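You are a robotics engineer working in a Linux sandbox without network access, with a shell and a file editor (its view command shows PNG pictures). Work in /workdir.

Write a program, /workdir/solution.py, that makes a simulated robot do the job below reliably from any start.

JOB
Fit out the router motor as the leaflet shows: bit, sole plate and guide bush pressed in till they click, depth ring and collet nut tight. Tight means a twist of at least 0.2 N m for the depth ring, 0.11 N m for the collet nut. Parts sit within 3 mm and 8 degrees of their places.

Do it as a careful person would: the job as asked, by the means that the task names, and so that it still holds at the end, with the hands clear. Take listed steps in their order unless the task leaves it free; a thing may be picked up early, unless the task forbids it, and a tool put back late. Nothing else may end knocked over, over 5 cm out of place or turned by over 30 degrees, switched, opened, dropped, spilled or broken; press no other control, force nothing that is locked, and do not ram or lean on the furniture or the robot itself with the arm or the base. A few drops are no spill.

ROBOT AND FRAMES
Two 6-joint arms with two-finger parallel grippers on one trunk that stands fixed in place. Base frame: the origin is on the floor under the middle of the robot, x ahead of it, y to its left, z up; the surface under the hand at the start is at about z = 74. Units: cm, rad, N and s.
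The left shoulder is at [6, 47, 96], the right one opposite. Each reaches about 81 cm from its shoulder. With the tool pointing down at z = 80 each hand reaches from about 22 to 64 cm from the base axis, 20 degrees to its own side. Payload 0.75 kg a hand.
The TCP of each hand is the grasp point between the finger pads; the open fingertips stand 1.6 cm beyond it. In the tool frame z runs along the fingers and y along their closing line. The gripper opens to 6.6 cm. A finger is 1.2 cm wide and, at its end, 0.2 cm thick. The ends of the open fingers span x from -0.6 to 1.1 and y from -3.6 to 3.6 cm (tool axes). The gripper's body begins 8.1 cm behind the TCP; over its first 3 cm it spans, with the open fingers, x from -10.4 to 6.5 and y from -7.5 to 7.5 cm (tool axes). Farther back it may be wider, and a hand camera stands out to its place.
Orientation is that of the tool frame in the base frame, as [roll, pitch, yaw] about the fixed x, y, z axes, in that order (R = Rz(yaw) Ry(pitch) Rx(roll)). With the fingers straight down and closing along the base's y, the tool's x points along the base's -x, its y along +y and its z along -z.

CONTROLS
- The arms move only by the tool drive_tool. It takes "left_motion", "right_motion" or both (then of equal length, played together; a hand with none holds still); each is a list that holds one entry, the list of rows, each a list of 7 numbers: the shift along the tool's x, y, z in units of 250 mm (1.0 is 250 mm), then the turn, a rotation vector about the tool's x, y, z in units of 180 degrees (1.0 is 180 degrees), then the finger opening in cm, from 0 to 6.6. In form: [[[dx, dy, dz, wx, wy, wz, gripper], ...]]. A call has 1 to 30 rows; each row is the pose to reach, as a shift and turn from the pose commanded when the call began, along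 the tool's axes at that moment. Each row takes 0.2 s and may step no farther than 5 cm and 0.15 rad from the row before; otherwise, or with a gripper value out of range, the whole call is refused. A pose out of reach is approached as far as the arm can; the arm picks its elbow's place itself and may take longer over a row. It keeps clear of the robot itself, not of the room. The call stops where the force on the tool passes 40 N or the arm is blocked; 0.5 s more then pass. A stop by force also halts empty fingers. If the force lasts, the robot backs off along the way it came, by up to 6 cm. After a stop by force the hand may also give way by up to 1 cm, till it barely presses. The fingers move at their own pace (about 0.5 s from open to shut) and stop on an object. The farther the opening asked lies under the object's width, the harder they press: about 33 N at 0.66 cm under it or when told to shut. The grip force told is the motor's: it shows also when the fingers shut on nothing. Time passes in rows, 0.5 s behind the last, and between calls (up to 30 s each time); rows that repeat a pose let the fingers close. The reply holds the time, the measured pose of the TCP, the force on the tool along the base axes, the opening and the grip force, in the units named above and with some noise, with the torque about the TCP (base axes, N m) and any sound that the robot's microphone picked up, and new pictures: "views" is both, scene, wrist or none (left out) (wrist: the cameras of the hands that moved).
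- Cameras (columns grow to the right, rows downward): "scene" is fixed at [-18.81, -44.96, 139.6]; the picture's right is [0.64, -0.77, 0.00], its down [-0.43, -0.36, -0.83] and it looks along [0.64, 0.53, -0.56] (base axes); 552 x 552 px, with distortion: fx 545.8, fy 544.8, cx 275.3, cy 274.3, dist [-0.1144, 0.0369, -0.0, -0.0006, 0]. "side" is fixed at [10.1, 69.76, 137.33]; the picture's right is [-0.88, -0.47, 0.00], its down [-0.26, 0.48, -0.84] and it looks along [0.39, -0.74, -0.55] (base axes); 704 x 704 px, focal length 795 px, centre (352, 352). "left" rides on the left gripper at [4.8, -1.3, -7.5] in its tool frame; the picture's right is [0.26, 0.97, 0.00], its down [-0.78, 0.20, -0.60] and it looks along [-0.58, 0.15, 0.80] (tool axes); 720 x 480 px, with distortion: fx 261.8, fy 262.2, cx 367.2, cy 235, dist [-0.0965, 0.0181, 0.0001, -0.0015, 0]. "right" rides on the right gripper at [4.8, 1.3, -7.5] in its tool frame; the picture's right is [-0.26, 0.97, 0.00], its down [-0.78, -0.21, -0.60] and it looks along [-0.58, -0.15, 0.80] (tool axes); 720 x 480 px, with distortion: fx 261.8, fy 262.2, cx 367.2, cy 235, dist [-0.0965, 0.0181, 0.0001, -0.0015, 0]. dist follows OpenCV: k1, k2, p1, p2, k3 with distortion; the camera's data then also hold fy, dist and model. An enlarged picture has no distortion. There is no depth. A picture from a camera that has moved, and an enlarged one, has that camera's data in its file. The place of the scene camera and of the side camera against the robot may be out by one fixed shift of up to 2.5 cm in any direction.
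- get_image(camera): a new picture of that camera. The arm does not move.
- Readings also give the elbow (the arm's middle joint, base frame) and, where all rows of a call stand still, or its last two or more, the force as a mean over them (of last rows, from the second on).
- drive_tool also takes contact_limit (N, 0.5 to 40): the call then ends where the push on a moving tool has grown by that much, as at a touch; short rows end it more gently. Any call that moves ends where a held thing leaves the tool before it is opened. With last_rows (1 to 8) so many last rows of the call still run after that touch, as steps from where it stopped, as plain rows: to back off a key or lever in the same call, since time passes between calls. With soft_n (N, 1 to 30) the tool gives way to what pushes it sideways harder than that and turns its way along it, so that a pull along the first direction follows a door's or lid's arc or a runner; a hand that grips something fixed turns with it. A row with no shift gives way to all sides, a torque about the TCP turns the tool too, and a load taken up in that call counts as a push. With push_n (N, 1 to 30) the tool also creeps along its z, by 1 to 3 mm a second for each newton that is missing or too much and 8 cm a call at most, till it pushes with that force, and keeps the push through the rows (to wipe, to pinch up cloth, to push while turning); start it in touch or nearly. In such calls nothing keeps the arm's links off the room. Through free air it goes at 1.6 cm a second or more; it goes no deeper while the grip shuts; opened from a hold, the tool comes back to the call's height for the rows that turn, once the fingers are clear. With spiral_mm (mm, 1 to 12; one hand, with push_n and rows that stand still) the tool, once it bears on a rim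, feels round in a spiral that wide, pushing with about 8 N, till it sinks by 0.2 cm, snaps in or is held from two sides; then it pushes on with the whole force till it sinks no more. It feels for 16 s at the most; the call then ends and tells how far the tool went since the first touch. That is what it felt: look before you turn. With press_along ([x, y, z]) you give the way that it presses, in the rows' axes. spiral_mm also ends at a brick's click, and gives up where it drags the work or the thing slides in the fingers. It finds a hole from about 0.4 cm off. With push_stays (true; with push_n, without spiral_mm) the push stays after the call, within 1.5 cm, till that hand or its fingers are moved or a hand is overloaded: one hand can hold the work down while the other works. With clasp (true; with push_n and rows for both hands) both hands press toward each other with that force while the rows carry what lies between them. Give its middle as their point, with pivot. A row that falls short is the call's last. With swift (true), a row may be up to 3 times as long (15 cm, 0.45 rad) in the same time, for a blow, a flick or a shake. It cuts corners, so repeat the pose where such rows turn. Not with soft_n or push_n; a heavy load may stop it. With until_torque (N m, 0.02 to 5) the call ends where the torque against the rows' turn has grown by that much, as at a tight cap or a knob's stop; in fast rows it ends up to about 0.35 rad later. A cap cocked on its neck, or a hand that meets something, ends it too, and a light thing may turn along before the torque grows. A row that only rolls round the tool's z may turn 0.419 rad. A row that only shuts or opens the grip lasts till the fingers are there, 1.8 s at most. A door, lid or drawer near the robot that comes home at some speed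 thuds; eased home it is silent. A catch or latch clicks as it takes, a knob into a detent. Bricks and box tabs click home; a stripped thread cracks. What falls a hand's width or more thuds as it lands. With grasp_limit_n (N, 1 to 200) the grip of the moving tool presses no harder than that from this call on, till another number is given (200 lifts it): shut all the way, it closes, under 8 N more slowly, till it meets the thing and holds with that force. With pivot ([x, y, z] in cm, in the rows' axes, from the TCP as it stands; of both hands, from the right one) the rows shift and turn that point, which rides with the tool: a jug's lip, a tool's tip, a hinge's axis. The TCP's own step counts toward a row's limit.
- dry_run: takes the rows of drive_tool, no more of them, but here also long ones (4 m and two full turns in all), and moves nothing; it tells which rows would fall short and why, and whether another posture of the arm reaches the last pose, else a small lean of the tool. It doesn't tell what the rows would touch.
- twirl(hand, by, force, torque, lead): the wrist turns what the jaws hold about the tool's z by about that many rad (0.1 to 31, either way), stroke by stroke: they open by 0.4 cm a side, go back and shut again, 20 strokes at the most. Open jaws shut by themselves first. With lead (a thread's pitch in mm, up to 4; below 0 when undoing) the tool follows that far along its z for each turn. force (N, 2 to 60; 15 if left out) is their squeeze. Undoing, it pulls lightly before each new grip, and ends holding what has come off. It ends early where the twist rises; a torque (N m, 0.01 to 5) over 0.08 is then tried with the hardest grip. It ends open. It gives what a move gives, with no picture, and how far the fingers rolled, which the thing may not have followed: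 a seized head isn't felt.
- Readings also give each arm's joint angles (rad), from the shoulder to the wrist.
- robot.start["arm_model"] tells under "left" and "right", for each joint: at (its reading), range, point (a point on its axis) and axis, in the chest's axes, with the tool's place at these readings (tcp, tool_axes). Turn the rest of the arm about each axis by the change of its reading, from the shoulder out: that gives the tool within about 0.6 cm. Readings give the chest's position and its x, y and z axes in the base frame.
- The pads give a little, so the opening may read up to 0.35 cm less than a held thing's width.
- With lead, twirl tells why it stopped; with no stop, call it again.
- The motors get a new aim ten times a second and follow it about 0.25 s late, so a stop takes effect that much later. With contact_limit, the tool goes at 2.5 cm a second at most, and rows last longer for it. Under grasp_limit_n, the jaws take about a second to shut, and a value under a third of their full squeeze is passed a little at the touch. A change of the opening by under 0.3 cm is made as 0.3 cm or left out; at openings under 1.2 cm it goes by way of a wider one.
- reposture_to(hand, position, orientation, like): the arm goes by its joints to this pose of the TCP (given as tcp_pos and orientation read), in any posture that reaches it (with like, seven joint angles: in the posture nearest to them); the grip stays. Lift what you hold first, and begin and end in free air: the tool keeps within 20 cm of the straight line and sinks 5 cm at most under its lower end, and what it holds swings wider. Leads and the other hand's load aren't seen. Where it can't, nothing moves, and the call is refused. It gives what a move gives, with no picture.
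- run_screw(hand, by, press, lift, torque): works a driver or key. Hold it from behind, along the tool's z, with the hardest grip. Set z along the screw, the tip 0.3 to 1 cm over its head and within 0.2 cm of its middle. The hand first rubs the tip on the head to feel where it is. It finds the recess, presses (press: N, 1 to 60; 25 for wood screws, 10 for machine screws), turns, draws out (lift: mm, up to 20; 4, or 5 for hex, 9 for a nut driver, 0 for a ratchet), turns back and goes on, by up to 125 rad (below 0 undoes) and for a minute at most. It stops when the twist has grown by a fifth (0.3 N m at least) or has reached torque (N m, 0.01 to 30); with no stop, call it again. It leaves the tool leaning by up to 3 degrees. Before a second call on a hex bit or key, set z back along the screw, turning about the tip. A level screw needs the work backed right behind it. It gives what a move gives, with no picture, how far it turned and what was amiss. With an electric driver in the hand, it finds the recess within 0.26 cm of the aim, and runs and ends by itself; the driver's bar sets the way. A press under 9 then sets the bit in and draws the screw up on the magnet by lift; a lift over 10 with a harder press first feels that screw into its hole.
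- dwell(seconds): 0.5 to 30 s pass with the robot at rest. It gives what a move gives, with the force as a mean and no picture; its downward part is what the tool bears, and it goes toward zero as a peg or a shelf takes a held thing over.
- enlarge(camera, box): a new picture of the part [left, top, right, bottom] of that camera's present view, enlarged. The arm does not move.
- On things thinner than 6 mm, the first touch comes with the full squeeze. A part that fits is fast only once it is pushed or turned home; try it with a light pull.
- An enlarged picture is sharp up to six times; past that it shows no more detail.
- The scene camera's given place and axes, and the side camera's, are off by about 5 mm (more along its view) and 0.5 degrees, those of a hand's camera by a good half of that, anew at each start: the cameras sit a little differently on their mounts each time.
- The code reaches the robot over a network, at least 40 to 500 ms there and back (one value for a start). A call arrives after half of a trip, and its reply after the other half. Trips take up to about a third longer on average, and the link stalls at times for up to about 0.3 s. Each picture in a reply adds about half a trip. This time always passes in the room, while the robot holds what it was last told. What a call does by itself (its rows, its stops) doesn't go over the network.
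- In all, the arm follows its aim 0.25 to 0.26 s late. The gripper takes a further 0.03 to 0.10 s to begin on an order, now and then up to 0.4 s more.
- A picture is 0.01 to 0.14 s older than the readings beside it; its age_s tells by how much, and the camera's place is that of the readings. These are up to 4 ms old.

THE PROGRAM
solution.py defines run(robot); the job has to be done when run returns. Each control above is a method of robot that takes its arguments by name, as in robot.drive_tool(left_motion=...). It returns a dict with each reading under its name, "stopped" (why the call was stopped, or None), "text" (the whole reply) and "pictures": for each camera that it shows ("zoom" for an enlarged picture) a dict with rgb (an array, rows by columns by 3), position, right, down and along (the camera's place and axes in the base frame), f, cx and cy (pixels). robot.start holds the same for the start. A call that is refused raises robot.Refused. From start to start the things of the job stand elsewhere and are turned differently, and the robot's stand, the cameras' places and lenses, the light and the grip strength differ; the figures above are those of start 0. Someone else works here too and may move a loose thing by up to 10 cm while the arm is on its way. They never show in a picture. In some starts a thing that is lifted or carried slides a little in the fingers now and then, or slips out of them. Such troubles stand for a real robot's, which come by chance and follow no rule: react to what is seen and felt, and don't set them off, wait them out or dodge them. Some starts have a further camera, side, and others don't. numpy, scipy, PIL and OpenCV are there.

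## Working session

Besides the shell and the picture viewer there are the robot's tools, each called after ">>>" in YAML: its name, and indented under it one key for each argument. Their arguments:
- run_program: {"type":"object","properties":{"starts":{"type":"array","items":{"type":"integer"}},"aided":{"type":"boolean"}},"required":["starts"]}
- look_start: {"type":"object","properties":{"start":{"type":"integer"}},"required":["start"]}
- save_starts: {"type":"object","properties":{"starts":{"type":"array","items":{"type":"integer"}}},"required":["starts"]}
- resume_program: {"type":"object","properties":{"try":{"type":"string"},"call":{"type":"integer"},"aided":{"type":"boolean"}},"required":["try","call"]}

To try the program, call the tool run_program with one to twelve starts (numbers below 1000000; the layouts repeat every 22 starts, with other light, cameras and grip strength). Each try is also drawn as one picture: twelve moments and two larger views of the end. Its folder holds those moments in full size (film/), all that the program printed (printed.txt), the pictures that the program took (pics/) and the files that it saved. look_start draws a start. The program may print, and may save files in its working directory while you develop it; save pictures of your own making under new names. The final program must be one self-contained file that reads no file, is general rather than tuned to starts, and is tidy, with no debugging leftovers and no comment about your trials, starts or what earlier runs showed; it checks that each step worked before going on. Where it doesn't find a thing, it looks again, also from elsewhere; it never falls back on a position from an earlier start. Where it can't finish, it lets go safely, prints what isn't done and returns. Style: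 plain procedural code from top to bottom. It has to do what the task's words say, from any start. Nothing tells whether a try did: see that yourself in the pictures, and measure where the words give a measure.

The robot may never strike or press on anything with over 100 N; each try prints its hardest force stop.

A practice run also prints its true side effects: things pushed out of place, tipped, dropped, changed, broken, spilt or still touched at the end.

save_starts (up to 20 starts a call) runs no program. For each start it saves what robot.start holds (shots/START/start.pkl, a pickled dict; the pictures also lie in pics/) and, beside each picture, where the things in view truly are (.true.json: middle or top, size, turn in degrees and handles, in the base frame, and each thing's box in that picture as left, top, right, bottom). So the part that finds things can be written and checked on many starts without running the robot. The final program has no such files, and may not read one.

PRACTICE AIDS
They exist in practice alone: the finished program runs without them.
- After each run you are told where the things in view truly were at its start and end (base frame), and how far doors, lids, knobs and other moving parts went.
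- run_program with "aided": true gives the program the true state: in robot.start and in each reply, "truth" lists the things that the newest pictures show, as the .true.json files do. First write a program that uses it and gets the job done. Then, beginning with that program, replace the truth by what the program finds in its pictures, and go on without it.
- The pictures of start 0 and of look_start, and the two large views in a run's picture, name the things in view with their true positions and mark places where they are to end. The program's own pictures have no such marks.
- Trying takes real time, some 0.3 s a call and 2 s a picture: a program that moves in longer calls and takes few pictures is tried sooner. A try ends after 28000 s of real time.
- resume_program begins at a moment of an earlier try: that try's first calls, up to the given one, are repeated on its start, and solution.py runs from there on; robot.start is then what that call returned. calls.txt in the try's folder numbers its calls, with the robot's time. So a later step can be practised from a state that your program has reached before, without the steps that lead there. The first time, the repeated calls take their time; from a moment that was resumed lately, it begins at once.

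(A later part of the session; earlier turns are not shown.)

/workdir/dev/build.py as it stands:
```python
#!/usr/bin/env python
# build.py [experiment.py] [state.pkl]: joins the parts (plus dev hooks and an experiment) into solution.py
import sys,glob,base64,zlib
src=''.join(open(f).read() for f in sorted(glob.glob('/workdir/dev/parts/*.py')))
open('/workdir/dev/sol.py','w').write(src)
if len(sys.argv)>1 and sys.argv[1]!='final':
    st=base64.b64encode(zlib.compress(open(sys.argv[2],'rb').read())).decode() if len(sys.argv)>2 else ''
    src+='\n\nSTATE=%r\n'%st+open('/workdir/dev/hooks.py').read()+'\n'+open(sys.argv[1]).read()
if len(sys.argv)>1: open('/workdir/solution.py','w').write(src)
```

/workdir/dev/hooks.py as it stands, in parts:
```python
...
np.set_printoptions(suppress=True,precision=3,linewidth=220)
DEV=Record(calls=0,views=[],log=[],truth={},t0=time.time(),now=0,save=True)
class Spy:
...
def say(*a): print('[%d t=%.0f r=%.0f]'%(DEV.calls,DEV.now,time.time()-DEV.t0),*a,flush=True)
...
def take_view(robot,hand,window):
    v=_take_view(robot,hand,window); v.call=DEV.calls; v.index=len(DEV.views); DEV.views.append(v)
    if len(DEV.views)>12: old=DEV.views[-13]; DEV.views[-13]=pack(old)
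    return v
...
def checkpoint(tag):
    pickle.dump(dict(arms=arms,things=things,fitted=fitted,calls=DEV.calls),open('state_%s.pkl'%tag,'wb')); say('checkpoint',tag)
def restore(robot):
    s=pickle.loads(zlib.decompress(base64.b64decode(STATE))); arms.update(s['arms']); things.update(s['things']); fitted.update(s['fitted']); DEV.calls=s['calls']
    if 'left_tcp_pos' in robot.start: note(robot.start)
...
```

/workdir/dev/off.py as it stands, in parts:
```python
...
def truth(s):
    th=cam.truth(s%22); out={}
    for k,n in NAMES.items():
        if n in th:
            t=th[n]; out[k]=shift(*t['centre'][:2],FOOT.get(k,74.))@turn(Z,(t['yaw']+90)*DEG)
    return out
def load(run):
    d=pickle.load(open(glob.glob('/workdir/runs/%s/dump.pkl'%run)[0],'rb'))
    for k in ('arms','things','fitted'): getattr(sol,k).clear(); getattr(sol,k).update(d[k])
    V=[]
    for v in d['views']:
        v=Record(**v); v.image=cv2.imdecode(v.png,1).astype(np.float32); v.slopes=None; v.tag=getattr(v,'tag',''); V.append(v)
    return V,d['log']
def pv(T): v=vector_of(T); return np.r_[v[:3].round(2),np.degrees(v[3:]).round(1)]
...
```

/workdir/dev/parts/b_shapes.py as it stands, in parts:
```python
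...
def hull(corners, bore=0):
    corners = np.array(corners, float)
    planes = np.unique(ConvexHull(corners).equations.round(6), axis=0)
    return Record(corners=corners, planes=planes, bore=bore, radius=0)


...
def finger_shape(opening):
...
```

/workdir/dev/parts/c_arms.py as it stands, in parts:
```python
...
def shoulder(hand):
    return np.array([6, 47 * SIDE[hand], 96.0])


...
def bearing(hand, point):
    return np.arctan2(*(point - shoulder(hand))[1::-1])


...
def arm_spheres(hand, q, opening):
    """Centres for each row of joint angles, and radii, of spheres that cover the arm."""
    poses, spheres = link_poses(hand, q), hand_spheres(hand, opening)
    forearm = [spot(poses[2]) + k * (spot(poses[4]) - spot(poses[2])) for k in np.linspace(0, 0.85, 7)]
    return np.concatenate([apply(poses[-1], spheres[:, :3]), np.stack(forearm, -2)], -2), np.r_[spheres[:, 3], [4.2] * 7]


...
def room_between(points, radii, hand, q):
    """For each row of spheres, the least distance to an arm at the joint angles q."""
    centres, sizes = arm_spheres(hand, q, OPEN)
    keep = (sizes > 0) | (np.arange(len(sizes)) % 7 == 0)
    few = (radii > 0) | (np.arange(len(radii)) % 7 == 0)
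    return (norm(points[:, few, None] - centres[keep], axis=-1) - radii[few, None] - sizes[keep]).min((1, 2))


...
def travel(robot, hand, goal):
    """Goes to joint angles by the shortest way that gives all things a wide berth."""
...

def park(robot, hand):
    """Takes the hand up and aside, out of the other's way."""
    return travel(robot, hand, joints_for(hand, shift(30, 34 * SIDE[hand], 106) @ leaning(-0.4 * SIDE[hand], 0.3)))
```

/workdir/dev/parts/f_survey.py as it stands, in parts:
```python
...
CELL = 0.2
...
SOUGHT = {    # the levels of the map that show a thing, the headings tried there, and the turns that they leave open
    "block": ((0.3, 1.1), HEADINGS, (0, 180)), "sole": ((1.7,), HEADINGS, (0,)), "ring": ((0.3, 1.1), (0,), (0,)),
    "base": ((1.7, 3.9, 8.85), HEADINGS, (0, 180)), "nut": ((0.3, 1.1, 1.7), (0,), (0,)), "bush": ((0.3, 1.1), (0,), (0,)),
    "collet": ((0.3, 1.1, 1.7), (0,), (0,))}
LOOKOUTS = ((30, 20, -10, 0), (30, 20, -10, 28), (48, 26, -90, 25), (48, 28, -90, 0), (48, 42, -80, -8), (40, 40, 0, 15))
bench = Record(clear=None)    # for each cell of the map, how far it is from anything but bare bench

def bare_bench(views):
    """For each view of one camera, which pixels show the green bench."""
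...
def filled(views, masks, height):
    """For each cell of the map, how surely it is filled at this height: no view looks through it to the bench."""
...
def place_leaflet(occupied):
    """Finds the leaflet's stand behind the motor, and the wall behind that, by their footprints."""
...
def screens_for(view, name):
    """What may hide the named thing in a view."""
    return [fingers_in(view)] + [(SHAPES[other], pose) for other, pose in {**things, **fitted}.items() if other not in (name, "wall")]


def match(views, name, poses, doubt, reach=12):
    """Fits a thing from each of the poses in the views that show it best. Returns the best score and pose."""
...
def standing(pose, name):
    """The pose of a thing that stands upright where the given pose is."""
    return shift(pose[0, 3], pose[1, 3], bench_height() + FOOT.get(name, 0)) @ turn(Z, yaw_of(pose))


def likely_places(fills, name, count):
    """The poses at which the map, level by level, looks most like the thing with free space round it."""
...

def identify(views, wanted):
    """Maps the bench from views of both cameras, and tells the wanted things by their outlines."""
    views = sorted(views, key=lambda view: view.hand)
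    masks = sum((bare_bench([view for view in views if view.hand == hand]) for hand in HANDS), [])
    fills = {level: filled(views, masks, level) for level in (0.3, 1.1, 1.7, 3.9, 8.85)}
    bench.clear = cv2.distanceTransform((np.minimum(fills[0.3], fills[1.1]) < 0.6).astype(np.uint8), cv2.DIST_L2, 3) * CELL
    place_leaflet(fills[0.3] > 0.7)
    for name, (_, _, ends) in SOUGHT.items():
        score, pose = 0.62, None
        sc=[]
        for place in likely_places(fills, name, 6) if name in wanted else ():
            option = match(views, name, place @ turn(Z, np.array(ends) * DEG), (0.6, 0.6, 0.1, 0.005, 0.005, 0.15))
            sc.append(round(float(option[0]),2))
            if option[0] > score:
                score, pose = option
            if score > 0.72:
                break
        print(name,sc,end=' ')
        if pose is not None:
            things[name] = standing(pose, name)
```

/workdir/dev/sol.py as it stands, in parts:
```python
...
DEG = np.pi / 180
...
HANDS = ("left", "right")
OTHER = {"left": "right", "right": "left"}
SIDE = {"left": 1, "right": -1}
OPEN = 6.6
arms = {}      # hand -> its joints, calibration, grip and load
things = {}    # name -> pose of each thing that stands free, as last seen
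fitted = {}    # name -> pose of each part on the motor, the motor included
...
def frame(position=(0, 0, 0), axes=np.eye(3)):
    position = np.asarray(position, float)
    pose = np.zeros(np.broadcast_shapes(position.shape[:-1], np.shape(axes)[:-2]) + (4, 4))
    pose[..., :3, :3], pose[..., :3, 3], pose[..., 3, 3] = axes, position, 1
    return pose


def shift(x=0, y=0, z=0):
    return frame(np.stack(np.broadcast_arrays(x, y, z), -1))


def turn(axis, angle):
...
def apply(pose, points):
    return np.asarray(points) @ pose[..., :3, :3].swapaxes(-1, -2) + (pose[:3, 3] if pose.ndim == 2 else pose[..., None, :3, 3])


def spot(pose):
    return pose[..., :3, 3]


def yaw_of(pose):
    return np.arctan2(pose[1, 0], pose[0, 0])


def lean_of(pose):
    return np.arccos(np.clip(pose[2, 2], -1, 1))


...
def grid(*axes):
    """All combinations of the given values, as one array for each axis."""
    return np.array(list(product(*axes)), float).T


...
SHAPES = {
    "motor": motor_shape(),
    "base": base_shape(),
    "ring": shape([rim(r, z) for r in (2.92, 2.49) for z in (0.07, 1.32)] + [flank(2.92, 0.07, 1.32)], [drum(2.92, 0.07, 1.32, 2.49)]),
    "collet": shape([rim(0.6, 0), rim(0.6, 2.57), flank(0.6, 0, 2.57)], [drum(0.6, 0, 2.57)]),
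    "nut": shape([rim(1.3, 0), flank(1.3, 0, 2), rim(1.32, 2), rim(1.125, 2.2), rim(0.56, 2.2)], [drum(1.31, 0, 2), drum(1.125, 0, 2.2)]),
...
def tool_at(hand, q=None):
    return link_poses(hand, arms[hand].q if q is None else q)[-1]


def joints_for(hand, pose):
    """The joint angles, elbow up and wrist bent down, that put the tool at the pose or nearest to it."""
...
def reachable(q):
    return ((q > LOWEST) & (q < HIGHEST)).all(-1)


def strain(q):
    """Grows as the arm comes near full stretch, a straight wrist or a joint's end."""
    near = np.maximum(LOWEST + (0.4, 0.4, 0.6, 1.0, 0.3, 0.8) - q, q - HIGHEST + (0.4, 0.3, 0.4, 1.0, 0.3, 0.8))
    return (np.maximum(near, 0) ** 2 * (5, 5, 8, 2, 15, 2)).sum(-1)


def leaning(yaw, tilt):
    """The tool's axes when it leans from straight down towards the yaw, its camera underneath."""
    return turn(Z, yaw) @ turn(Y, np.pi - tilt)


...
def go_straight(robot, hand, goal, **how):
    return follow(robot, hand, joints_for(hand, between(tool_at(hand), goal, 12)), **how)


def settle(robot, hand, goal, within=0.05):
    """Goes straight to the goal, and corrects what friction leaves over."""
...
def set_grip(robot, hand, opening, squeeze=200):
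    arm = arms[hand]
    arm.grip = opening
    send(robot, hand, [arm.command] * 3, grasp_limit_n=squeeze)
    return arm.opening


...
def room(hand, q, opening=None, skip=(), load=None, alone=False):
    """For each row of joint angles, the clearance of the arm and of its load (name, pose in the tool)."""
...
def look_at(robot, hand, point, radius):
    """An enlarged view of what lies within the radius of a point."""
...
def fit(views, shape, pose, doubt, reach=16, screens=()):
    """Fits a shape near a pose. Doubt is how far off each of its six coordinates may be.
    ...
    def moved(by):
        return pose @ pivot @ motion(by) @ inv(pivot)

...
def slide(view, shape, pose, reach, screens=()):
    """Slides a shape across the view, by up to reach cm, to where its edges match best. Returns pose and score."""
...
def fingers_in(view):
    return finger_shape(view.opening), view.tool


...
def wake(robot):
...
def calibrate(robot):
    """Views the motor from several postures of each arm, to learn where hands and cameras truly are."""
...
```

View /workdir/start0/pics/000_side.png

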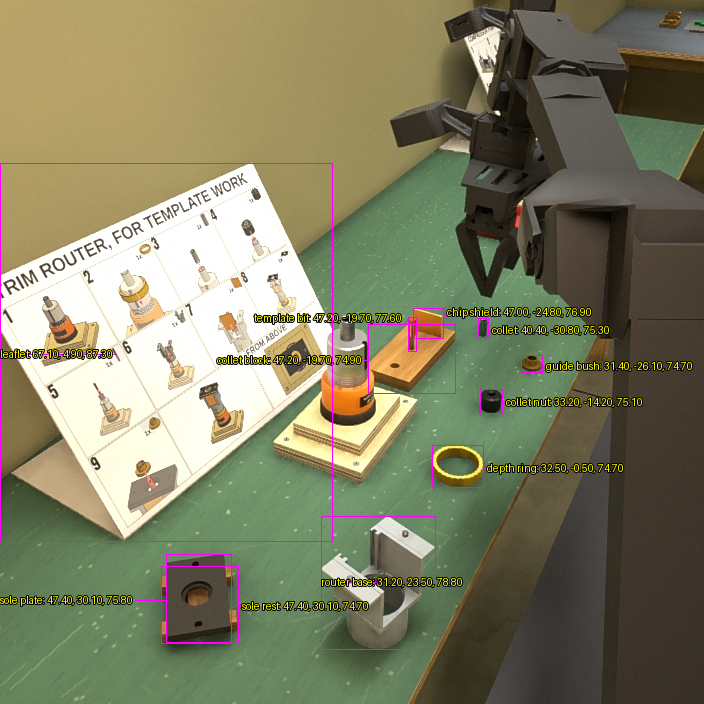

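View /workdir/start0/pics/000_scene.png

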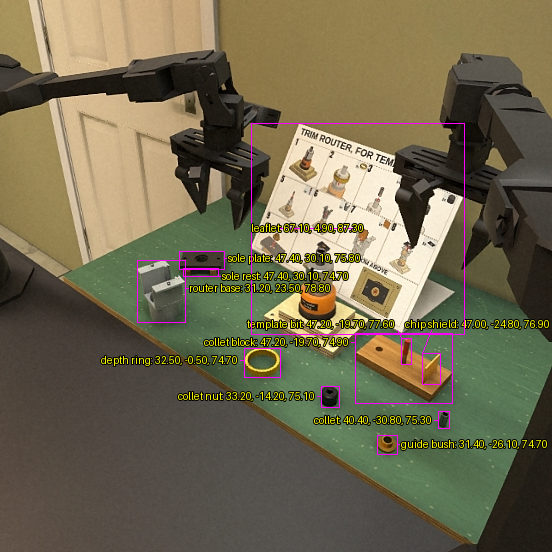

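```bash
cd /workdir/dev; cat cam.py | head -60; python - <<'E'
import pickle,numpy as np
from off import *
J=pickle.load(open('/workdir/tmp/jigs.pkl','rb'))
print(type(J))
for s in range(22):
    T=truth(s)
    print(s,np.round(J[s],1) if not hasattr(J[s],'shape') or J[s].shape!=(4,4) else pv(J[s]),' '.join('%s(%.0f,%.0f%s)'%(k,*spot(T[k])[:2],',%.0f'%np.degrees(yaw_of(T[k])) if k in('base','sole','block','leaflet') else '') for k in ('ring','collet','nut','block','base','sole','bush','leaflet') if k in T))
E
```

```text
import numpy as np, cv2, pickle, json, glob
def K_of(p): return np.array([[p['f'],0,p['cx']],[0,p.get('fy',p['f']),p['cy']],[0,0,1.]])
def Rc_of(p):
    R=np.array([p['right'],p['down'],p['along']],float).T
    u,s,vt=np.linalg.svd(R); return u@vt
def ray(p,uv):
    uv=np.array(uv,float).reshape(-1,1,2)
    n=cv2.undistortPoints(uv,K_of(p),np.array(p.get('dist',np.zeros(5)),float)).reshape(-1,2)
    d=np.c_[n,np.ones(len(n))]@Rc_of(p).T
    return d/np.linalg.norm(d,axis=1)[:,None]
def proj(p,X):
    X=(np.array(X,float).reshape(-1,3)-p['position'])@Rc_of(p)
    return cv2.projectPoints(X,np.zeros(3),np.zeros(3),K_of(p),np.array(p.get('dist',np.zeros(5)),float))[0].reshape(-1,2)
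def onz(p,uv,z):
    d=ray(p,uv); o=np.array(p['position']); return o+d*((z-o[2])/d[:,2])[:,None]
def tri(ps,uvs):
    A=np.zeros((3,3)); b=np.zeros(3)
    for p,uv in zip(ps,uvs):
        d=ray(p,uv)[0]; M=np.eye(3)-np.outer(d,d); A+=M; b+=M@np.array(p['position'])
    return np.linalg.solve(A,b)
def start(s): return pickle.load(open(f'/workdir/shots/{s}/start.pkl','rb'))
def truth(s):
    th={}
    for f in glob.glob(f'/workdir/shots/{s}/pics/*.true.json'):
        for t in json.load(open(f))['things']: th[t['name']]=t
    return th
<class 'dict'>
0 [47.7  0.6 -0.2] ring(32,-0) collet(40,-31) nut(33,-14) block(47,-20,-3) base(31,24,164) sole(47,30,39) bush(31,-26) leaflet(67,5,-6)
1 [45.5  8.5  0.3] ring(42,-8) collet(33,-5) nut(32,13) block(51,-12,-3) base(39,28,145) sole(57,40,-1) bush(34,8)
2 [48.1  0.5 -0. ] ring(49,15) collet(30,-3) nut(47,-15) block(38,-22,-11) base(66,29,-27) sole(50,32,25) bush(33,-10)
3 [47.7 -2.5  0.2] ring(49,15) collet(35,-28) nut(64,-35) block(50,-21,10) base(33,6,-117) sole(48,31,15) bush(38,-21) leaflet(70,4,0)
4 [43.9 -0.8  0.3] ring(30,10) collet(32,-4) nut(32,-16) block(45,-21,0) base(34,25,166) sole(48,32,13) bush(35,-24) leaflet(61,4,-3)
5 [50.5  4.7 -0.1] ring(40,34) collet(56,19) nut(50,-33) block(44,-14,2) base(46,20,-92) sole(51,32,2) bush(38,13)
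6 [48.2 -1.   0.4] ring(37,24) collet(31,-7) nut(33,-25) block(46,-20,-5) base(33,5,-164) sole(50,19,32) bush(36,-31)
7 [53.4  7.9  0.1] ring(56,27) collet(44,-16) nut(46,-8) block(56,-12,-7) base(46,22,-162) sole(56,41,5) bush(43,9) leaflet(73,18,-5)
8 [43.   9.6  0.2] ring(37,25) collet(46,20) nut(30,13) block(45,-9,5) base(35,-10,-14) sole(45,36,-10) bush(26,-2) leaflet(63,13,-2)
9 [42.7 -1.8  0.3] ring(36,14) collet(31,-28) nut(32,2) block(44,-22,13) base(45,15,-8) sole(31,27,37) bush(35,-20) leaflet(61,-8,0)
10 [53.2  2.5 -0.1] ring(41,18) collet(38,9) nut(51,16) block(51,-20,-21) base(37,-0,29) sole(47,30,-19) bush(40,-14) leaflet(72,-5,-2)
11 [47.8 -1.8 -0.1] ring(41,13) collet(38,-8) nut(33,-7) block(51,-21,1) base(37,-17,44) sole(52,25,15) bush(39,-29) leaflet(68,4,-3)
12 [58.4  3.1 -0.3] ring(46,13) collet(49,-15) nut(47,5) block(55,-17,5) base(43,25,114) sole(60,27,-19) bush(57,-34) leaflet(76,12,0)
13 [52.4  5.  -0.2] ring(55,36) collet(52,13) nut(37,5) block(52,-20,4) base(43,20,69) sole(59,22,30) bush(38,-21)
14 [46.1  3.4  0.1] ring(30,29) collet(35,-7) nut(29,3) block(45,-18,26) base(34,18,-14) sole(44,32,35) bush(33,-16)
15 [40.5 10.3 -0.5] ring(37,27) collet(48,21) nut(50,26) block(42,-15,17) base(34,45,-49) sole(50,38,-33) bush(30,-8) leaflet(64,8,-2)
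16 [47.4  0.5  0.3] ring(40,17) collet(34,-18) nut(30,-12) block(51,-19,-1) base(32,0,110) sole(50,19,-10) bush(41,-17)
17 [48.2 -1.5  0.4] ring(42,22) collet(46,16) nut(41,-36) block(47,-20,20) base(33,-0,136) sole(54,25,1) bush(34,-30) leaflet(66,-3,1)
18 [49.   4.7 -0. ] ring(35,19) collet(29,-4) nut(37,-5) block(52,-14,-2) base(52,21,-172) sole(37,30,19) bush(32,4) leaflet(68,1,1)
19 [47.5 -3.8 -0.2] ring(32,-11) collet(32,-23) nut(37,9) block(51,-28,8) base(38,21,-12) sole(59,25,1) bush(36,3)
20 [53.9 -0.2  0.2] ring(41,-7) collet(74,-31) nut(35,-6) block(54,-20,-4) base(47,15,33) sole(55,27,-25) bush(48,-32) leaflet(72,6,2)
21 [51.5 -4.7  0.1] ring(40,5) collet(35,-32) nut(37,-28) block(54,-29,1) base(42,16,-156) sole(53,16,-8) bush(42,-8)
```

```bash
cd /workdir/dev; cat > parts/g_plan.py <<'E'


# ---------------------------------------------------------------- choosing grips
# The motor is beyond the reach of an upright hand, so each part is taken with the lean that its seat needs.

def grips(height, past, tilts, headings=(0,)):
    """Tool poses in a part's frame, with the fingertips' lower corner at the height and so far past the middle."""
    heading, tilt = grid(headings, tilts) * DEG
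    return turn(Z, heading) @ shift(past, 0, height) @ leaning(0, tilt) @ shift(-0.75, 0, -1.6)


ROUND = turn(Z, np.arange(0, 360, 10) * DEG)
EITHER_WAY = turn(Z, np.array([0, np.pi]))
ONE_WAY = np.eye(4)[None]
PARTS = {    # on: what it sits on; seat: where; entry: how far above its seat it first touches; turns: what leaves it alike
    "ring": Record(on="motor", seat=(0, 0, 8.3), entry=5.75, width=5.84, turns=ROUND, grips=grips(0.3, 0.3, range(30, 56, 5))),
    "collet": Record(on="motor", seat=(0, 0, 14.6), entry=2.05, width=1.2, turns=ROUND, grips=grips(1.6, 0.3, range(30, 61, 5))),
    "nut": Record(on="motor", seat=(0, 0, 15.3), entry=1.9, width=2.6, turns=ROUND, grips=grips(0.6, 0.3, range(30, 56, 5))),
    "bit": Record(on="motor", seat=(0, 0, 14.5), entry=3.0, width=1.0, turns=ROUND, grips=grips(4.6, 0.3, range(30, 61, 5))),
    "base": Record(on="motor", seat=(0, 0, 9.7), entry=4.35, width=5.79, turns=ONE_WAY, grips=grips(4.2, 0.4, range(58, 75, 4), (0, 180))),
    "shield": Record(on="base", seat=(-2.475, 0, 4.13), entry=4.94, width=0.3, turns=EITHER_WAY, grips=grips(3.8, 0.4, range(30, 71, 5), (90,))),
    "sole": Record(on="base", seat=(0, 0, 9.07), entry=0.53, width=5.78, turns=EITHER_WAY, grips=grips(0.2, 0.1, range(15, 61, 5), (90,))),
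    "bush": Record(on="sole", seat=(0, 0, 0.27), entry=0.5, width=1.7, turns=ROUND, grips=grips(0.55, 0.3, range(30, 56, 5))),
}


def seat_of(name):
    return fitted[PARTS[name].on] @ frame(PARTS[name].seat)


def gape(name):
    return min(OPEN, PARTS[name].width + 1.6)


def effort(hand, stations, opening, skip):
    """What it costs to pass through tool poses (options by stations): strain and nearness. Infinite if it can't be done."""
    q = joints_for(hand, stations)
    costs = np.where(reachable(q).all(1), strain(q).mean(1), np.inf)
    good = np.isfinite(costs)
    if good.any():
        gaps = room(hand, q[good].reshape(-1, 6), opening, skip, alone=True).reshape(good.sum(), -1).min(1)
        costs[good] += np.where(gaps > 0.15, 2 * np.maximum(1.2 - gaps, 0) ** 2, np.inf)
    return costs


def best_turns(hand, name, pose, ways, opening):
    """For each grip, the least effort of holding the part at the pose, and the pose turned to suit it."""
    part = PARTS[name]
    tools = (pose @ part.turns[:, None] @ part.grips).reshape(-1, 4, 4)
    stations = np.stack([shift(z=up) @ tools @ shift(z=-back) for up, back in ways], 1)
    costs = effort(hand, stations, opening, (name,)).reshape(len(part.turns), -1)
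    return costs.min(0), pose @ part.turns[costs.argmin(0)]


def at_bench(hand, name, pose):
    return best_turns(hand, name, pose, ((0, 0), (0, 2.5), (0, 6), (3, 0)), gape(name))


def at_motor(hand, name):
    top = max(apply(pose, SHAPES[other].corners)[:, 2].max() for other, pose in fitted.items()) - seat_of(name)[2, 3]
    return best_turns(hand, name, seat_of(name), ((PARTS[name].entry / 2, 0), (max(top, PARTS[name].entry) + 1.2, 0)), PARTS[name].width + 0.3)
E
python build.py; cat > t3.py <<'E'
from off import *
import time
load('010_start7')
J=pickle.load(open('/workdir/tmp/jigs.pkl','rb'))
def setup(s):
    things.clear(); fitted.clear(); things.update(truth(s))
    fitted['motor']=shift(J[s][0]-.3,J[s][1],74)
    things.setdefault('leaflet',fitted['motor']@shift(18,0))
    things['wall']=shift(things['leaflet'][0,3]+11,0,74)
if __name__=='__main__':
  for s in range(22):
    setup(s); line=''
    for name in PARTS:
        best=(np.inf,'-',0); 
        for h in HANDS:
            a,_=at_bench(h,name,things[name]); b,_=at_motor(h,name)
            k=np.argmin(a+b)
            if (a+b)[k]<best[0]: best=((a+b)[k],h[0],np.degrees(np.pi-lean_of(PARTS[name].grips[k])),a[k],b[k])
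        line+=' %s:%s%2.0f %.1f+%.1f'%(name,best[1],best[2],*best[3:]) if best[0]<99 else ' %s:---------- '%name
        fitted[name]=seat_of(name); del things[name]
    print('%2d'%s,line)
E
time python t3.py
```

```text
 0  ring:l30 0.0+0.6 collet:r30 0.0+0.8 nut:r35 0.0+0.7 bit:r40 0.0+0.0 base:----------  shield:r40 0.0+0.1 sole:l40 0.1+0.7 bush:r30 0.1+1.7
 1  ring:l35 0.0+0.6 collet:l50 0.0+0.7 nut:l30 0.0+0.7 bit:r50 0.0+0.0 base:----------  shield:r55 0.2+0.1 sole:l35 0.0+0.6 bush:r50 0.0+1.5
 2  ring:l35 0.0+0.6 collet:l45 0.0+0.7 nut:r35 0.0+0.7 bit:r35 0.0+0.0 base:l58 2.0+0.0 shield:r40 0.2+0.2 sole:l40 0.0+0.7 bush:l50 0.0+1.5
 3  ring:l40 0.0+0.6 collet:r30 0.0+0.7 nut:r45 0.0+0.7 bit:r35 0.0+0.0 base:l62 0.3+0.1 shield:r30 0.2+0.2 sole:l45 0.2+0.8 bush:r30 0.0+1.5
 4  ring:l30 0.0+0.6 collet:l50 0.0+0.7 nut:r30 0.0+0.7 bit:r30 0.0+0.0 base:----------  shield:r35 0.0+0.1 sole:l35 0.0+0.7 bush:r30 0.0+1.5
 5  ring:l30 0.0+0.6 collet:l50 1.9+0.7 nut:r45 0.1+0.7 bit:r50 0.0+0.0 base:l58 0.3+0.0 shield:r55 0.6+0.3 sole:l40 0.0+0.7 bush:l35 0.0+1.5
 6  ring:l30 0.0+0.7 collet:l50 0.0+0.7 nut:r30 0.1+0.7 bit:r35 0.0+0.0 base:----------  shield:r40 0.0+0.1 sole:l45 0.1+0.7 bush:r30 0.1+1.6
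 7  ring:l30 0.0+0.6 collet:r55 0.2+0.9 nut:l55 0.1+0.7 bit:r60 0.0+0.2 base:----------  shield:r70 0.6+0.7 sole:l45 0.0+0.7 bush:l45 0.0+1.5
 8  ring:l30 0.0+0.6 collet:l40 0.0+0.7 nut:l30 0.0+0.7 bit:r50 0.0+0.0 base:l58 0.1+0.0 shield:r50 0.1+0.2 sole:l20 0.0+0.7 bush:l45 0.0+1.5
 9  ring:l30 0.0+0.6 collet:r30 0.1+0.7 nut:r45 0.0+0.7 bit:r30 0.0+0.0 base:l58 0.8+0.0 shield:r30 0.5+0.1 sole:l25 1.2+1.3 bush:r30 0.0+1.5
10  ring:l35 0.0+0.6 collet:l40 0.0+0.7 nut:l40 0.0+0.7 bit:r50 0.0+0.0 base:r66 1.3+0.8 shield:r60 0.5+0.2 sole:l55 0.3+0.7 bush:r50 0.2+1.5
11  ring:l35 0.0+0.6 collet:l40 0.1+0.7 nut:r30 0.0+0.7 bit:r35 0.0+0.0 base:----------  shield:r40 0.1+0.1 sole:l45 0.0+0.7 bush:r30 0.0+1.5
12  ring:l45 0.0+0.6 collet:r60 0.2+0.8 nut:l50 0.0+0.7 bit:r60 0.0+0.1 base:----------  shield:----------  sole:----------  bush:r55 0.1+1.8
13  ring:l30 0.0+0.6 collet:----------  nut:l40 0.0+0.7 bit:r55 0.0+0.0 base:l58 0.5+0.0 shield:r55 1.2+0.8 sole:----------  bush:r50 0.4+1.5
14  ring:l30 0.2+0.6 collet:l50 0.0+0.7 nut:r45 0.0+0.7 bit:r40 0.0+0.0 base:----------  shield:r30 0.6+1.7 sole:l35 0.0+0.6 bush:l50 0.1+1.5
15  ring:l30 0.0+0.6 collet:l35 0.0+0.7 nut:l30 0.0+0.7 bit:r45 0.0+0.0 base:----------  shield:r45 0.6+0.3 sole:l30 0.0+0.6 bush:l50 0.0+1.5
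16  ring:l30 0.0+0.6 collet:r35 0.0+0.7 nut:r30 0.0+0.7 bit:r40 0.0+0.0 base:r58 0.1+0.0 shield:r45 0.0+0.1 sole:l45 0.0+0.6 bush:r35 0.0+1.5
17  ring:l35 0.0+0.6 collet:l40 0.0+0.7 nut:r30 0.0+0.7 bit:r35 0.0+0.0 base:----------  shield:r30 0.5+0.5 sole:l50 0.0+0.6 bush:r30 0.1+1.6
18  ring:l30 0.0+0.6 collet:l50 0.0+0.7 nut:l45 0.0+0.7 bit:r50 0.0+0.0 base:----------  shield:r55 0.2+0.1 sole:l35 0.2+0.7 bush:r50 0.0+1.5
19  ring:r30 0.0+0.6 collet:r30 0.0+0.7 nut:l40 0.0+0.7 bit:r30 0.0+0.0 base:----------  shield:r30 0.4+0.1 sole:l55 0.1+0.6 bush:r50 0.0+1.5
20  ring:r45 0.0+0.6 collet:r60 0.2+0.7 nut:l45 0.0+0.7 bit:r50 0.0+0.0 base:l70 0.3+0.1 shield:r50 0.1+0.5 sole:l55 1.1+1.2 bush:r45 0.2+1.5
21  ring:r30 0.0+0.6 collet:r30 0.1+0.7 nut:r30 0.0+0.7 bit:r35 0.0+0.0 base:----------  shield:r40 0.7+0.1 sole:l60 0.1+1.0 bush:r45 0.0+1.5
real	0m15.574s
user	0m29.152s
sys	0m0.599s
```

```bash
cd /workdir/dev; grep -h calibrated ../runs/010*/printed.txt; cat > t4.py <<'E'
from t3 import *
def upto(s,name):
    setup(s)
    for n in PARTS:
        if n==name: break
        fitted[n]=seat_of(n); del things[n]
for s,name in ((12,'shield'),(7,'shield'),(13,'shield'),(14,'shield'),(12,'sole'),(13,'sole'),(13,'collet')):
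    upto(s,name)
    for h in HANDS:
        print(s,name,h,at_bench(h,name,things[name])[0].round(1),at_motor(h,name)[0].round(1))
upto(12,'shield')
for g in PARTS['shield'].grips:
    for T in (things['shield'],seat_of('shield')@shift(z=2.5),seat_of('shield')@shift(z=7)):
        q=joints_for('right',T@g); print(q.round(2),room('right',q[None],.6,('shield',),alone=True).round(2),end=' | ')
    print()
E
python t4.py
```

```text
[36 t=59 r=48] calibrated True [57.05  4.27 73.86  0.    0.    0.  ]
[38 t=75 r=55] calibrated True [42.85  8.87 73.89  0.    0.   -0.3 ]
[35 t=67 r=53] calibrated True [47.82 -0.5  73.8   0.    0.    0.8 ]
[34 t=67 r=51] calibrated True [53.01 -0.98 74.03  0.    0.    0.  ]
[36 t=70 r=50] calibrated True [52.51 -5.88 73.88  0.    0.   -0.1 ]
[37 t=64 r=49] calibrated True [52.1   9.21 73.95  0.    0.    0.1 ]
12 shield left [inf inf inf inf inf inf inf inf inf] [inf inf inf inf inf 1.2 0.6 0.3 0.2]
12 shield right [0.  0.  0.1 0.1 0.2 0.7 1.4 1.9 inf] [inf inf inf inf inf inf inf inf 1.8]
7 shield left [inf inf inf inf inf inf inf inf inf] [0.6 0.2 0.1 0.1 0.1 0.1 0.  0.  0. ]
7 shield right [0.  0.  0.  0.  0.  0.  0.2 0.3 0.6] [inf inf inf inf inf inf inf 1.3 0.7]
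13 shield left [inf inf inf inf inf inf inf inf inf] [0.9 0.4 0.2 0.1 0.1 0.1 0.  0.  0. ]
13 shield right [0.  0.1 0.2 0.1 0.5 1.2 1.8 inf inf] [inf inf inf inf 1.8 0.8 0.4 0.1 0.1]
14 shield left [inf inf inf inf inf inf inf inf inf] [0.1 0.1 0.1 0.1 0.1 0.1 0.  0.  0. ]
14 shield right [0.6 inf inf inf inf inf inf inf inf] [1.7 0.7 0.2 0.1 0.1 0.1 0.  0.  0. ]
12 sole left [0.6 0.7 0.9 1.1 1.4 inf inf inf inf inf] [inf inf inf inf inf inf inf inf inf 2.3]
12 sole right [inf inf inf inf inf inf inf inf inf inf] [inf inf inf inf inf inf inf inf inf inf]
13 sole left [inf inf inf inf inf inf inf inf inf inf] [inf inf inf 2.1 1.3 0.9 0.7 0.6 0.6 0.6]
13 sole right [inf inf inf inf inf inf inf inf inf inf] [inf inf inf inf inf inf inf inf 2.3 1.5]
13 collet left [inf inf inf inf inf inf inf] [0.7 0.7 0.7 0.7 0.7 0.7 0.7]
13 collet right [inf inf inf inf inf inf inf] [inf inf 1.6 0.9 0.7 0.7 0.7]
[ 0.41  1.35  0.2   0.18  2.09 -2.77] [2.44] | [ 0.68  1.11  0.2   0.4   1.49 -0.85] [2.3] | [ 0.68  1.05  0.2   0.4   1.55 -0.83] [4.05] | 
[ 0.4   1.37  0.2   0.21  2.15 -2.76] [2.49] | [ 0.66  1.12  0.2   0.47  1.43 -0.88] [1.74] | [ 0.66  1.06  0.2   0.47  1.49 -0.85] [4.11] | 
[ 0.39  1.38  0.2   0.25  2.22 -2.75] [3.14] | [ 0.64  1.14  0.2   0.55  1.38 -0.91] [1.32] | [ 0.64  1.07  0.2   0.55  1.43 -0.88] [4.54] | 
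[ 0.39  1.4   0.2   0.28  2.29 -2.74] [3.72] | [ 0.62  1.15  0.2   0.63  1.32 -0.96] [1.11] | [ 0.62  1.08  0.2   0.62  1.38 -0.91] [4.07] | 
[ 0.38  1.42  0.2   0.32  2.35 -2.72] [4.09] | [ 0.61  1.17  0.2   0.72  1.27 -1.  ] [1.44] | [ 0.61  1.1   0.2   0.71  1.32 -0.95] [3.29] | 
[ 0.38  1.44  0.2   0.36  2.41 -2.7 ] [3.78] | [ 0.59  1.19  0.2   0.81  1.22 -1.05] [1.2] | [ 0.59  1.12  0.2   0.79  1.27 -1.  ] [3.48] | 
[ 0.37  1.46  0.2   0.4   2.47 -2.67] [3.17] | [ 0.57  1.07  0.49  0.96  1.09 -1.25] [1.06] | [ 0.57  1.14  0.2   0.88  1.22 -1.05] [3.72] | 
[ 0.37  1.48  0.2   0.46  2.53 -2.64] [2.58] | [ 0.56  1.03  0.63  1.11  1.03 -1.4 ] [1.09] | [ 0.56  1.02  0.49  1.04  1.1  -1.25] [3.78] | 
[ 0.37  1.5   0.2   0.52  2.59 -2.59] [2.04] | [ 0.55  1.01  0.71  1.25  1.   -1.53] [1.1] | [ 0.55  0.98  0.62  1.18  1.04 -1.4 ] [3.78] | 
```

```bash
cd /workdir/dev; python - <<'E'
import re
p='parts/f_survey.py'; s=open(p).read()
s=s[:s.index('def identify(')]+'''def identify(views, wanted):
    """Maps the bench from views of both cameras. Returns, for each wanted thing, its likely places with their scores."""
    views = sorted(views, key=lambda view: view.hand)
    masks = sum((bare_bench([view for view in views if view.hand == hand]) for hand in HANDS), [])
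    fills = {level: filled(views, masks, level) for level in (0.3, 1.1, 1.7, 3.9, 8.85)}
    bench.clear = cv2.distanceTransform((np.minimum(fills[0.3], fills[1.1]) < 0.6).astype(np.uint8), cv2.DIST_L2, 3) * CELL
    place_leaflet(fills[0.3] > 0.7)
    options = {name: [] for name in SOUGHT if name in wanted}
    for name, found in options.items():
        for place in likely_places(fills, name, 6):
            score, pose = match(views, name, place @ turn(Z, np.array(SOUGHT[name][2]) * DEG), STANDING)
            found.append((score, standing(pose, name)))
            if score > SURE:
                things[name] = standing(pose, name)
                break
    return options


def viewpoint(hand, point, distances=(18, 22, 27)):
    """Joint angles from which the hand's camera sees a point on the bench from near by, or None."""
    yaw, tilt, away = grid(bearing(hand, point) + np.arange(-90, 91, 30) * DEG, np.array([0, 15, 30]) * DEG, distances)
    tools = leaning(yaw, tilt)
    sight = (tools @ arms[hand].mount)[:, :3, Z] + (0, 0, -0.4)
    tools[:, :3, 3] = point - away[:, None] * sight / norm(sight, axis=1)[:, None] - spot(tools @ arms[hand].mount)
    options = joints_for(hand, tools)
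    costs = np.where(reachable(options) & (room(hand, options, alone=True) > 3), strain(options) + away / 10, np.inf)
    return options[costs.argmin()] if np.isfinite(costs.min()) else None


def inspect(robot, name, pose):
    """Goes for a close look at a thing that may stand at the pose. Returns the score and its pose."""
    middle = apply(pose, SHAPES[name].middle)
    for hand in sorted(HANDS, key=lambda hand: norm(middle - shoulder(hand))):
        q = viewpoint(hand, middle)
        if q is not None and make_way(robot, hand, q) and travel(robot, hand, q):
            view = look_at(robot, hand, middle, SHAPES[name].size + 1.5)
            start = slide(view, SHAPES[name], pose, 1, screens_for(view, name))[0]
            score, pose = match([view], name, [start], STANDING)
            return score, standing(pose, name)
    return 0.0, pose


def survey(robot, wanted):
    """Looks the bench over from above and notes where the wanted things stand."""
    views = []
    for name in wanted:
        things.pop(name, None)
    for hand in HANDS[::-1]:
        park(robot, OTHER[hand])
        for x, y, yaw, tilt in LOOKOUTS:
            q = joints_for(hand, shift(x, y * SIDE[hand], 106) @ leaning(yaw * DEG * SIDE[hand], tilt * DEG))
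            if reachable(q) and travel(robot, hand, q):
                views += [take_view(robot, hand, window) for window in ((0, 0, 360, 240), (360, 0, 720, 240))]
    for name, options in identify(views, wanted).items():
        for _, pose in sorted(options, key=lambda option: -option[0])[:3]:
            if name not in things:
                score, pose = inspect(robot, name, pose)
                if score > SURE - 0.05:
                    things[name] = pose
    if "block" in things:
        for name, place in IN_BLOCK.items():
            if name in wanted:
                things[name] = standing(things["block"] @ place, name)
'''
s=s.replace('''bench = Record(clear=None)''','''IN_BLOCK = {"bit": np.eye(4), "shield": shift(y=-5.1) @ turn(Z, np.pi / 2)}
STANDING = (0.6, 0.6, 0.1, 0.005, 0.005, 0.15)        # the doubt about the pose of a thing on the bench
SURE = 0.72                                           # the share of its outline by which a thing is known
bench = Record(clear=None)''')
open(p,'w').write(s)
p='parts/c_arms.py'; s=open(p).read()
s=s.replace('''def park(robot, hand):
    """Takes the hand up and aside, out of the other's way."""
    return travel(robot, hand, joints_for(hand, shift(30, 34 * SIDE[hand], 106) @ leaning(-0.4 * SIDE[hand], 0.3)))
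''','''def park(robot, hand):
    """Takes the hand up and aside, out of the other's way."""
    goal = joints_for(hand, shift(30, 34 * SIDE[hand], 106) @ leaning(-0.4 * SIDE[hand], 0.3))
    return abs(goal - arms[hand].q).max() < 0.1 or travel(robot, hand, goal)


def make_way(robot, hand, goal):
    """Parks the other hand if it is near the way that this one will take."""
    other, way = OTHER[hand], np.linspace(arms[hand].q, goal, 8)
    return room_between(*arm_spheres(hand, way, OPEN), other, arms[other].q).min() > 9 or park(robot, other)
''')
open(p,'w').write(s)
p='hooks.py'; s=open(p).read()
s=s.replace("fitted=fitted,calls=DEV.calls)","fitted=fitted,calls=DEV.calls,clear=None if bench.clear is None else np.minimum(bench.clear*10,255).astype(np.uint8),extra=DEV.extra)").replace("DEV.calls=s['calls']","DEV.calls=s['calls']; bench.clear=None if s['clear'] is None else s['clear']/10; DEV.extra=s['extra']").replace("save=True)","save=True,extra={})")
open(p,'w').write(s)
E
cat > x2.py <<'E'
def experiment(robot):
    wake(robot)
    ok=calibrate(robot); say('calibrated',ok,pv(fitted['motor']))
    survey(robot,list(PARTS)+['block'])
    for k,T in things.items(): print(k,pv(T)[[0,1,2,5]],end='; ')
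    checkpoint('survey')
E
python build.py x2.py
```

```text
(no output)
```

>>> run_program:
  starts: [0,20]

```text
start 0: the program ran to its end; ended at 97 s after 71 calls; force stops 0; side effects: none; picture: runs/011_start0/film.png
truly, at the start (base frame, cm): collet middle [40.4, -30.8, 75.3], turned -179.0 degrees; router base middle [31.2, 23.5, 78.8], turned 74.0 degrees; chip shield middle [47.0, -24.8, 76.9], turned -3.0 degrees; depth ring middle [32.5, -0.5, 74.7], turned 117.0 degrees; collet nut middle [33.2, -14.2, 75.1], turned -5.0 degrees; template bit middle [47.2, -19.7, 77.6], turned -93.0 degrees; sole plate middle [47.4, 30.1, 75.8], turned -51.0 degrees; guide bush middle [31.4, -26.1, 74.7], turned -121.0 degrees; collet block middle [47.2, -19.7, 74.9], turned -93.0 degrees; leaflet middle [67.1, 4.9, 87.3], turned -96.0 degrees; sole rest middle [47.4, 30.1, 74.7], turned -51.0 degrees
truly, at the end (base frame, cm): collet middle [40.4, -30.8, 75.3], turned -179.0 degrees; router base middle [31.2, 23.5, 78.8], turned 74.0 degrees; chip shield middle [47.0, -24.8, 76.9], turned -3.0 degrees; depth ring middle [32.5, -0.5, 74.7], turned 117.0 degrees; collet nut middle [33.2, -14.2, 75.1], turned -5.0 degrees; template bit middle [47.2, -19.7, 77.6], turned -93.0 degrees; sole plate middle [47.4, 30.1, 75.8], turned -51.0 degrees; guide bush middle [31.4, -26.1, 74.7], turned -121.0 degrees; sole rest middle [47.4, 30.1, 74.7], turned -51.0 degrees; collet block middle [47.2, -19.7, 74.9], turned -93.0 degrees
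[34 t=60 r=70] calibrated True [47.6  -0.7  73.77  0.    0.    0.2 ]
leaflet [67.18  5.16 73.77 -5.8 ]; wall [79.2   0.   73.77  0.  ]; block [ 47.31 -19.62  73.77  -2.4 ]; sole [47.41 30.48 75.17 39.5 ]; ring [32.58 -0.19 73.77 -0.  ]; base [ 31.18  23.82  73.77 164.6 ]; nut [ 33.24 -14.02  73.77  -0.  ]; bush [ 31.49 -25.89  73.77   0.  ]; collet [ 40.48 -30.6   73.77  -0.  ]; bit [ 47.31 -19.62  74.17  -2.4 ]; shield [ 47.1  -24.72  74.27  87.6 ]; [71 t=97 r=115] checkpoint survey
[71 t=97 r=115] end

start 20: the program ran to its end; ended at 124 s after 77 calls; force stops 0; side effects: none; picture: runs/011_start20/film.png
truly, at the start (base frame, cm): collet middle [74.2, -30.8, 75.3], turned 79.0 degrees; router base middle [47.0, 14.9, 78.8], turned -57.0 degrees; chip shield middle [53.3, -24.5, 76.9], turned -4.0 degrees; depth ring middle [41.4, -6.7, 74.7], turned -17.0 degrees; collet nut middle [34.9, -6.4, 75.1], turned -93.0 degrees; template bit middle [53.7, -19.5, 77.6], turned -94.0 degrees; sole plate middle [54.9, 27.2, 75.8], turned -115.0 degrees; guide bush middle [48.4, -32.1, 74.7], turned -168.0 degrees; collet block middle [53.7, -19.5, 74.9], turned -94.0 degrees; sole rest middle [54.9, 27.2, 74.7], turned -115.0 degrees; leaflet middle [71.6, 6.1, 87.3], turned -88.0 degrees
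truly, at the end (base frame, cm): collet middle [74.2, -30.8, 75.3], turned 79.0 degrees; router base middle [47.0, 14.9, 78.8], turned -57.0 degrees; chip shield middle [53.3, -24.5, 76.9], turned -4.0 degrees; depth ring middle [41.4, -6.7, 74.7], turned -17.0 degrees; collet nut middle [34.9, -6.4, 75.1], turned -93.0 degrees; sole plate middle [54.9, 27.2, 75.8], turned -115.0 degrees; guide bush middle [48.4, -32.1, 74.7], turned -168.0 degrees; collet block middle [53.7, -19.5, 74.9], turned -94.0 degrees; sole rest middle [54.9, 27.2, 74.7], turned -115.0 degrees; scrap tray middle [54.0, -69.5, 75.2], turned -90.0 degrees; leaflet middle [71.6, 6.1, 87.3], turned -88.0 degrees
[34 t=66 r=72] calibrated True [53.01 -0.99 74.06  0.    0.    0.  ]
leaflet [71.91  6.22 74.06  2.  ]; wall [84.6   0.   74.06  0.  ]; block [ 54.19 -19.44  74.06  -4.1 ]; sole [ 55.41  27.23  75.46 155.8 ]; ring [41.93 -6.72 74.06 -0.  ]; base [47.49 14.93 74.06 33.5 ]; nut [35.47 -6.36 74.06 -0.  ]; bush [ 49.02 -31.98  74.06  -0.  ]; bit [ 54.19 -19.44  74.46  -4.1 ]; shield [ 53.83 -24.53  74.56  85.9 ]; [77 t=124 r=134] checkpoint survey
[77 t=124 r=134] end
```

```bash
cd /workdir/dev; cat > parts/h_handle.py <<'E'


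# ---------------------------------------------------------------- picking up and lining up

def stack():
    """The motor with all that is fitted on it, as one shape."""
    edges, solids = [], []
    for name, pose in fitted.items():
        at = inv(fitted["motor"]) @ pose
        edges += [(kind, apply(at, start), *([apply(at, sizes[0])] if kind == "line" else sizes)) for kind, start, *sizes in SHAPES[name].edges]
        solids += [Record(corners=apply(at, solid.corners), planes=solid.planes @ inv(at), bore=solid.bore, radius=solid.radius,
                          centre=apply(at, (*solid.centre, 0))[:2]) for solid in SHAPES[name].solids]
    return shape(edges, solids)


def both_fingers():
    return [(finger_shape(arm.opening), tool_at(hand)) for hand, arm in arms.items()]


def look_again(robot, hand, name, pose, reach):
    """Finds a part that stands before the hand. Returns the share of its outline that shows, and its pose."""
    shape = SHAPES[name]
    view = look_at(robot, hand, apply(pose, shape.middle), shape.size + reach)
    screens = screens_for(view, name)
    pose, found, _ = fit([view], shape, slide(view, shape, pose, reach, screens)[0], (0.3, 0.3, 0.3, 0.005, 0.005, 0.1), 16, screens)
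    return found, frame(spot(pose)) @ turn(Z, yaw_of(pose))


def look_at_load(robot, hand):
    """Finds the held part in the hand's own camera. Returns the share of its outline that shows."""
    arm, (name, held) = arms[hand], arms[hand].load
    shape, pose = SHAPES[name], tool_at(hand) @ held
    view = look_at(robot, hand, apply(pose, shape.middle), shape.size + 0.5)
    screens = [fingers_in(view)]
    pose, found, _ = fit([view], shape, slide(view, shape, pose, 0.4, screens)[0], (0.15, 0.15, 0.15, 0.05, 0.05, 0.05), 24, screens)
    arm.load = name, inv(view.tool) @ pose
    return found


def pick(robot, hand, name, grip, pose):
    """Takes a part that stands at the pose, and lifts it clear."""
    arm, above = arms[hand], joints_for(hand, pose @ grip @ shift(z=-6))
    arm.grip = gape(name)
    if not (make_way(robot, hand, above) and travel(robot, hand, above)):
        return False
    for back, reach in ((2.5, 1.5), (0, 0.4)):
        found, seen = look_again(robot, hand, name, pose, reach)
        say('look', round(found, 2), pv(inv(pose) @ seen))
        if found < 0.55:
            return False
        pose = seen
        if not settle(robot, hand, pose @ grip @ shift(z=-back), 0.3 if back else 0.08):
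            return False
    say('at grip', pv(inv(pose @ grip) @ tool_at(hand)))
    opening = set_grip(robot, hand, 0)
    say('opening', opening, DEV.last[hand + '_grasp_force'], pv(inv(pose @ grip) @ tool_at(hand)))
    arm.load = name, inv(tool_at(hand)) @ pose
    go_straight(robot, hand, shift(z=4) @ tool_at(hand), pace=0.5)
    del things[name]
    found = look_at_load(robot, hand)
    say('held', round(found, 2), pv(grip @ arm.load[1]), arm.opening)
    return True


def watch_from(hand, point, work):
    """Joint angles from which a hand sees a point square to the other's view, as that one takes the joint angles in work."""
    other = OTHER[hand]
    yaw, tilt, away = grid(np.arange(-150, 151, 10) * DEG, np.array([25, 40, 55, 70]) * DEG, (17, 20, 24))
    tools = leaning(yaw, tilt)
    sights = leaning(yaw, np.minimum(tilt + 35 * DEG, 72 * DEG))[:, :3, Z]
    eyes = point - away[:, None] * sights
    tools[:, :3, 3] = eyes - spot(tools @ arms[hand].mount)
    options = joints_for(hand, tools)
    good = np.flatnonzero(reachable(options))
    options, eyes, away, yaw = options[good], eyes[good], away[good], yaw[good]
    points, radii = arm_spheres(hand, options, arms[hand].opening)
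    gaps = np.min([room(hand, options, alone=True)] + [room_between(points, radii, other, q) - 1.5 for q in work], 0)
    centres, sizes = arm_spheres(other, work[0], arms[other].opening)
    rays = eyes[:, None] + np.linspace(0, 0.85, 12)[:, None] * (point - eyes)[:, None]
    clear = (norm(rays[:, :, None] - centres[sizes > 0], axis=-1) - sizes[sizes > 0]).min((1, 2))
    across = point - spot(tool_at(other, work[0]) @ arms[other].mount)
    costs = strain(options) + away / 10 + 4 * np.cos(yaw - np.arctan2(across[1], across[0])) ** 2 + np.maximum(4 - gaps, 0) ** 2 / 4
    costs[(gaps < 1.5) | (clear < 1.5)] = np.inf
    return options[costs.argmin()] if np.isfinite(costs.min()) else None


def view_of_stack(robot, hand, point, radius, screens):
    """A view of the work whose pose is set right by the fitted parts that it shows."""
    view, whole = look_at(robot, hand, point, radius), stack()
    start = slide(view, whole, fitted["motor"], 0.35, screens)[0]
    seen, view.found, _ = fit([view], whole, start, (0.15, 0.15, 0.15, 0.006, 0.006, 0.006), 12, screens)
    view.pose = fitted["motor"] @ inv(seen) @ view.pose
    view.moved = apply(seen @ inv(fitted["motor"]), point) - point
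    return view


def measure(robot, hand):
    """Finds the held part against the fitted ones, with both cameras. Returns the share of its outline that shows."""
    arm, (name, held) = arms[hand], arms[hand].load
    shape, pose = SHAPES[name], tool_at(hand) @ held
    point = (apply(pose, shape.middle) + spot(pose)) / 2 - (0, 0, 0.5)
    views = [view_of_stack(robot, viewer, point, max(shape.size + 0.3, 2.6), both_fingers() + [(shape, pose)]) for viewer in HANDS]
    screens = both_fingers() + [(stack(), fitted["motor"])]
    pose, found, _ = fit(views, shape, pose, (0.15, 0.15, 0.15, 0.05, 0.05, 0.05), 24, screens)
    DEV.log.append(dict(kind='measure', views=[v.index for v in views], poses=[v.pose for v in views], name=name, pose=pose, fingers=[(a.opening, tool_at(h)) for h, a in arms.items()], fitted=dict(fitted)))
    say('measure %.2f' % found, pv(inv(seat_of(name)) @ pose), 'slip', pv(inv(tool_at(hand) @ held) @ pose), [(round(v.found, 2), v.moved.round(2)) for v in views])
    arm.load = name, inv(tool_at(hand)) @ pose
    return found
E
python - <<'E'
p='/workdir/dev/parts/b_shapes.py'; s=open(p).read()
s=s.replace("bore=bore, radius=0)","bore=bore, radius=0, centre=np.zeros(2))")
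open(p,'w').write(s)
E
cat > x3.py <<'E'
def choose(name):
    best=None
    for h in HANDS:
        a,pa=at_bench(h,name,things[name]); b,pb=at_motor(h,name); k=np.argmin(a+b)
        if best is None or (a+b)[k]<best[0]: best=((a+b)[k],h,PARTS[name].grips[k],pa[k],pb[k])
    say(name,best[:2],'tilt',np.degrees(np.pi-lean_of(best[2])),np.degrees(yaw_of(best[3])),np.degrees(yaw_of(best[4])))
    return best[1:]
def experiment(robot):
    name='ring'
    PARTS[name].grips=grips(0.3,0.3,(45,))
    hand,grip,pose,seat=choose(name); arm=arms[hand]
    pick(robot,hand,name,grip,pose)
    def tool_for(h): return seat@shift(z=h)@inv(arm.load[1])
    work=joints_for(hand,np.array([tool_for(6),tool_for(9.5),tool_for(0)]))
    w=watch_from(OTHER[hand],spot(seat)+(0,0,6),work); say('watch',w)
    say(travel(robot,hand,work[1]))
    say(travel(robot,OTHER[hand],w))
    measure(robot,hand)
    for h in (7.5,6.3,6.2):
        settle(robot,hand,tool_for(h)); say('settled',pv(inv(tool_for(h))@tool_at(hand))); measure(robot,hand)
    DEV.extra.update(hand=hand,seat=seat)
    checkpoint('hover')
    for h in (5.3,4.5,3.5,2.5,1.9,1.2,0.5):
        go_straight(robot,hand,tool_for(h),pace=0.2,free=False); say('went',h,pv(tool_at(hand)@inv(tool_for(h))@frame(spot(seat)))[:3]-spot(seat),arm.force); measure(robot,hand)
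    checkpoint('down')
E
python build.py x3.py ../runs/011_start0/state_survey.pkl
```

```text
(no output)
```

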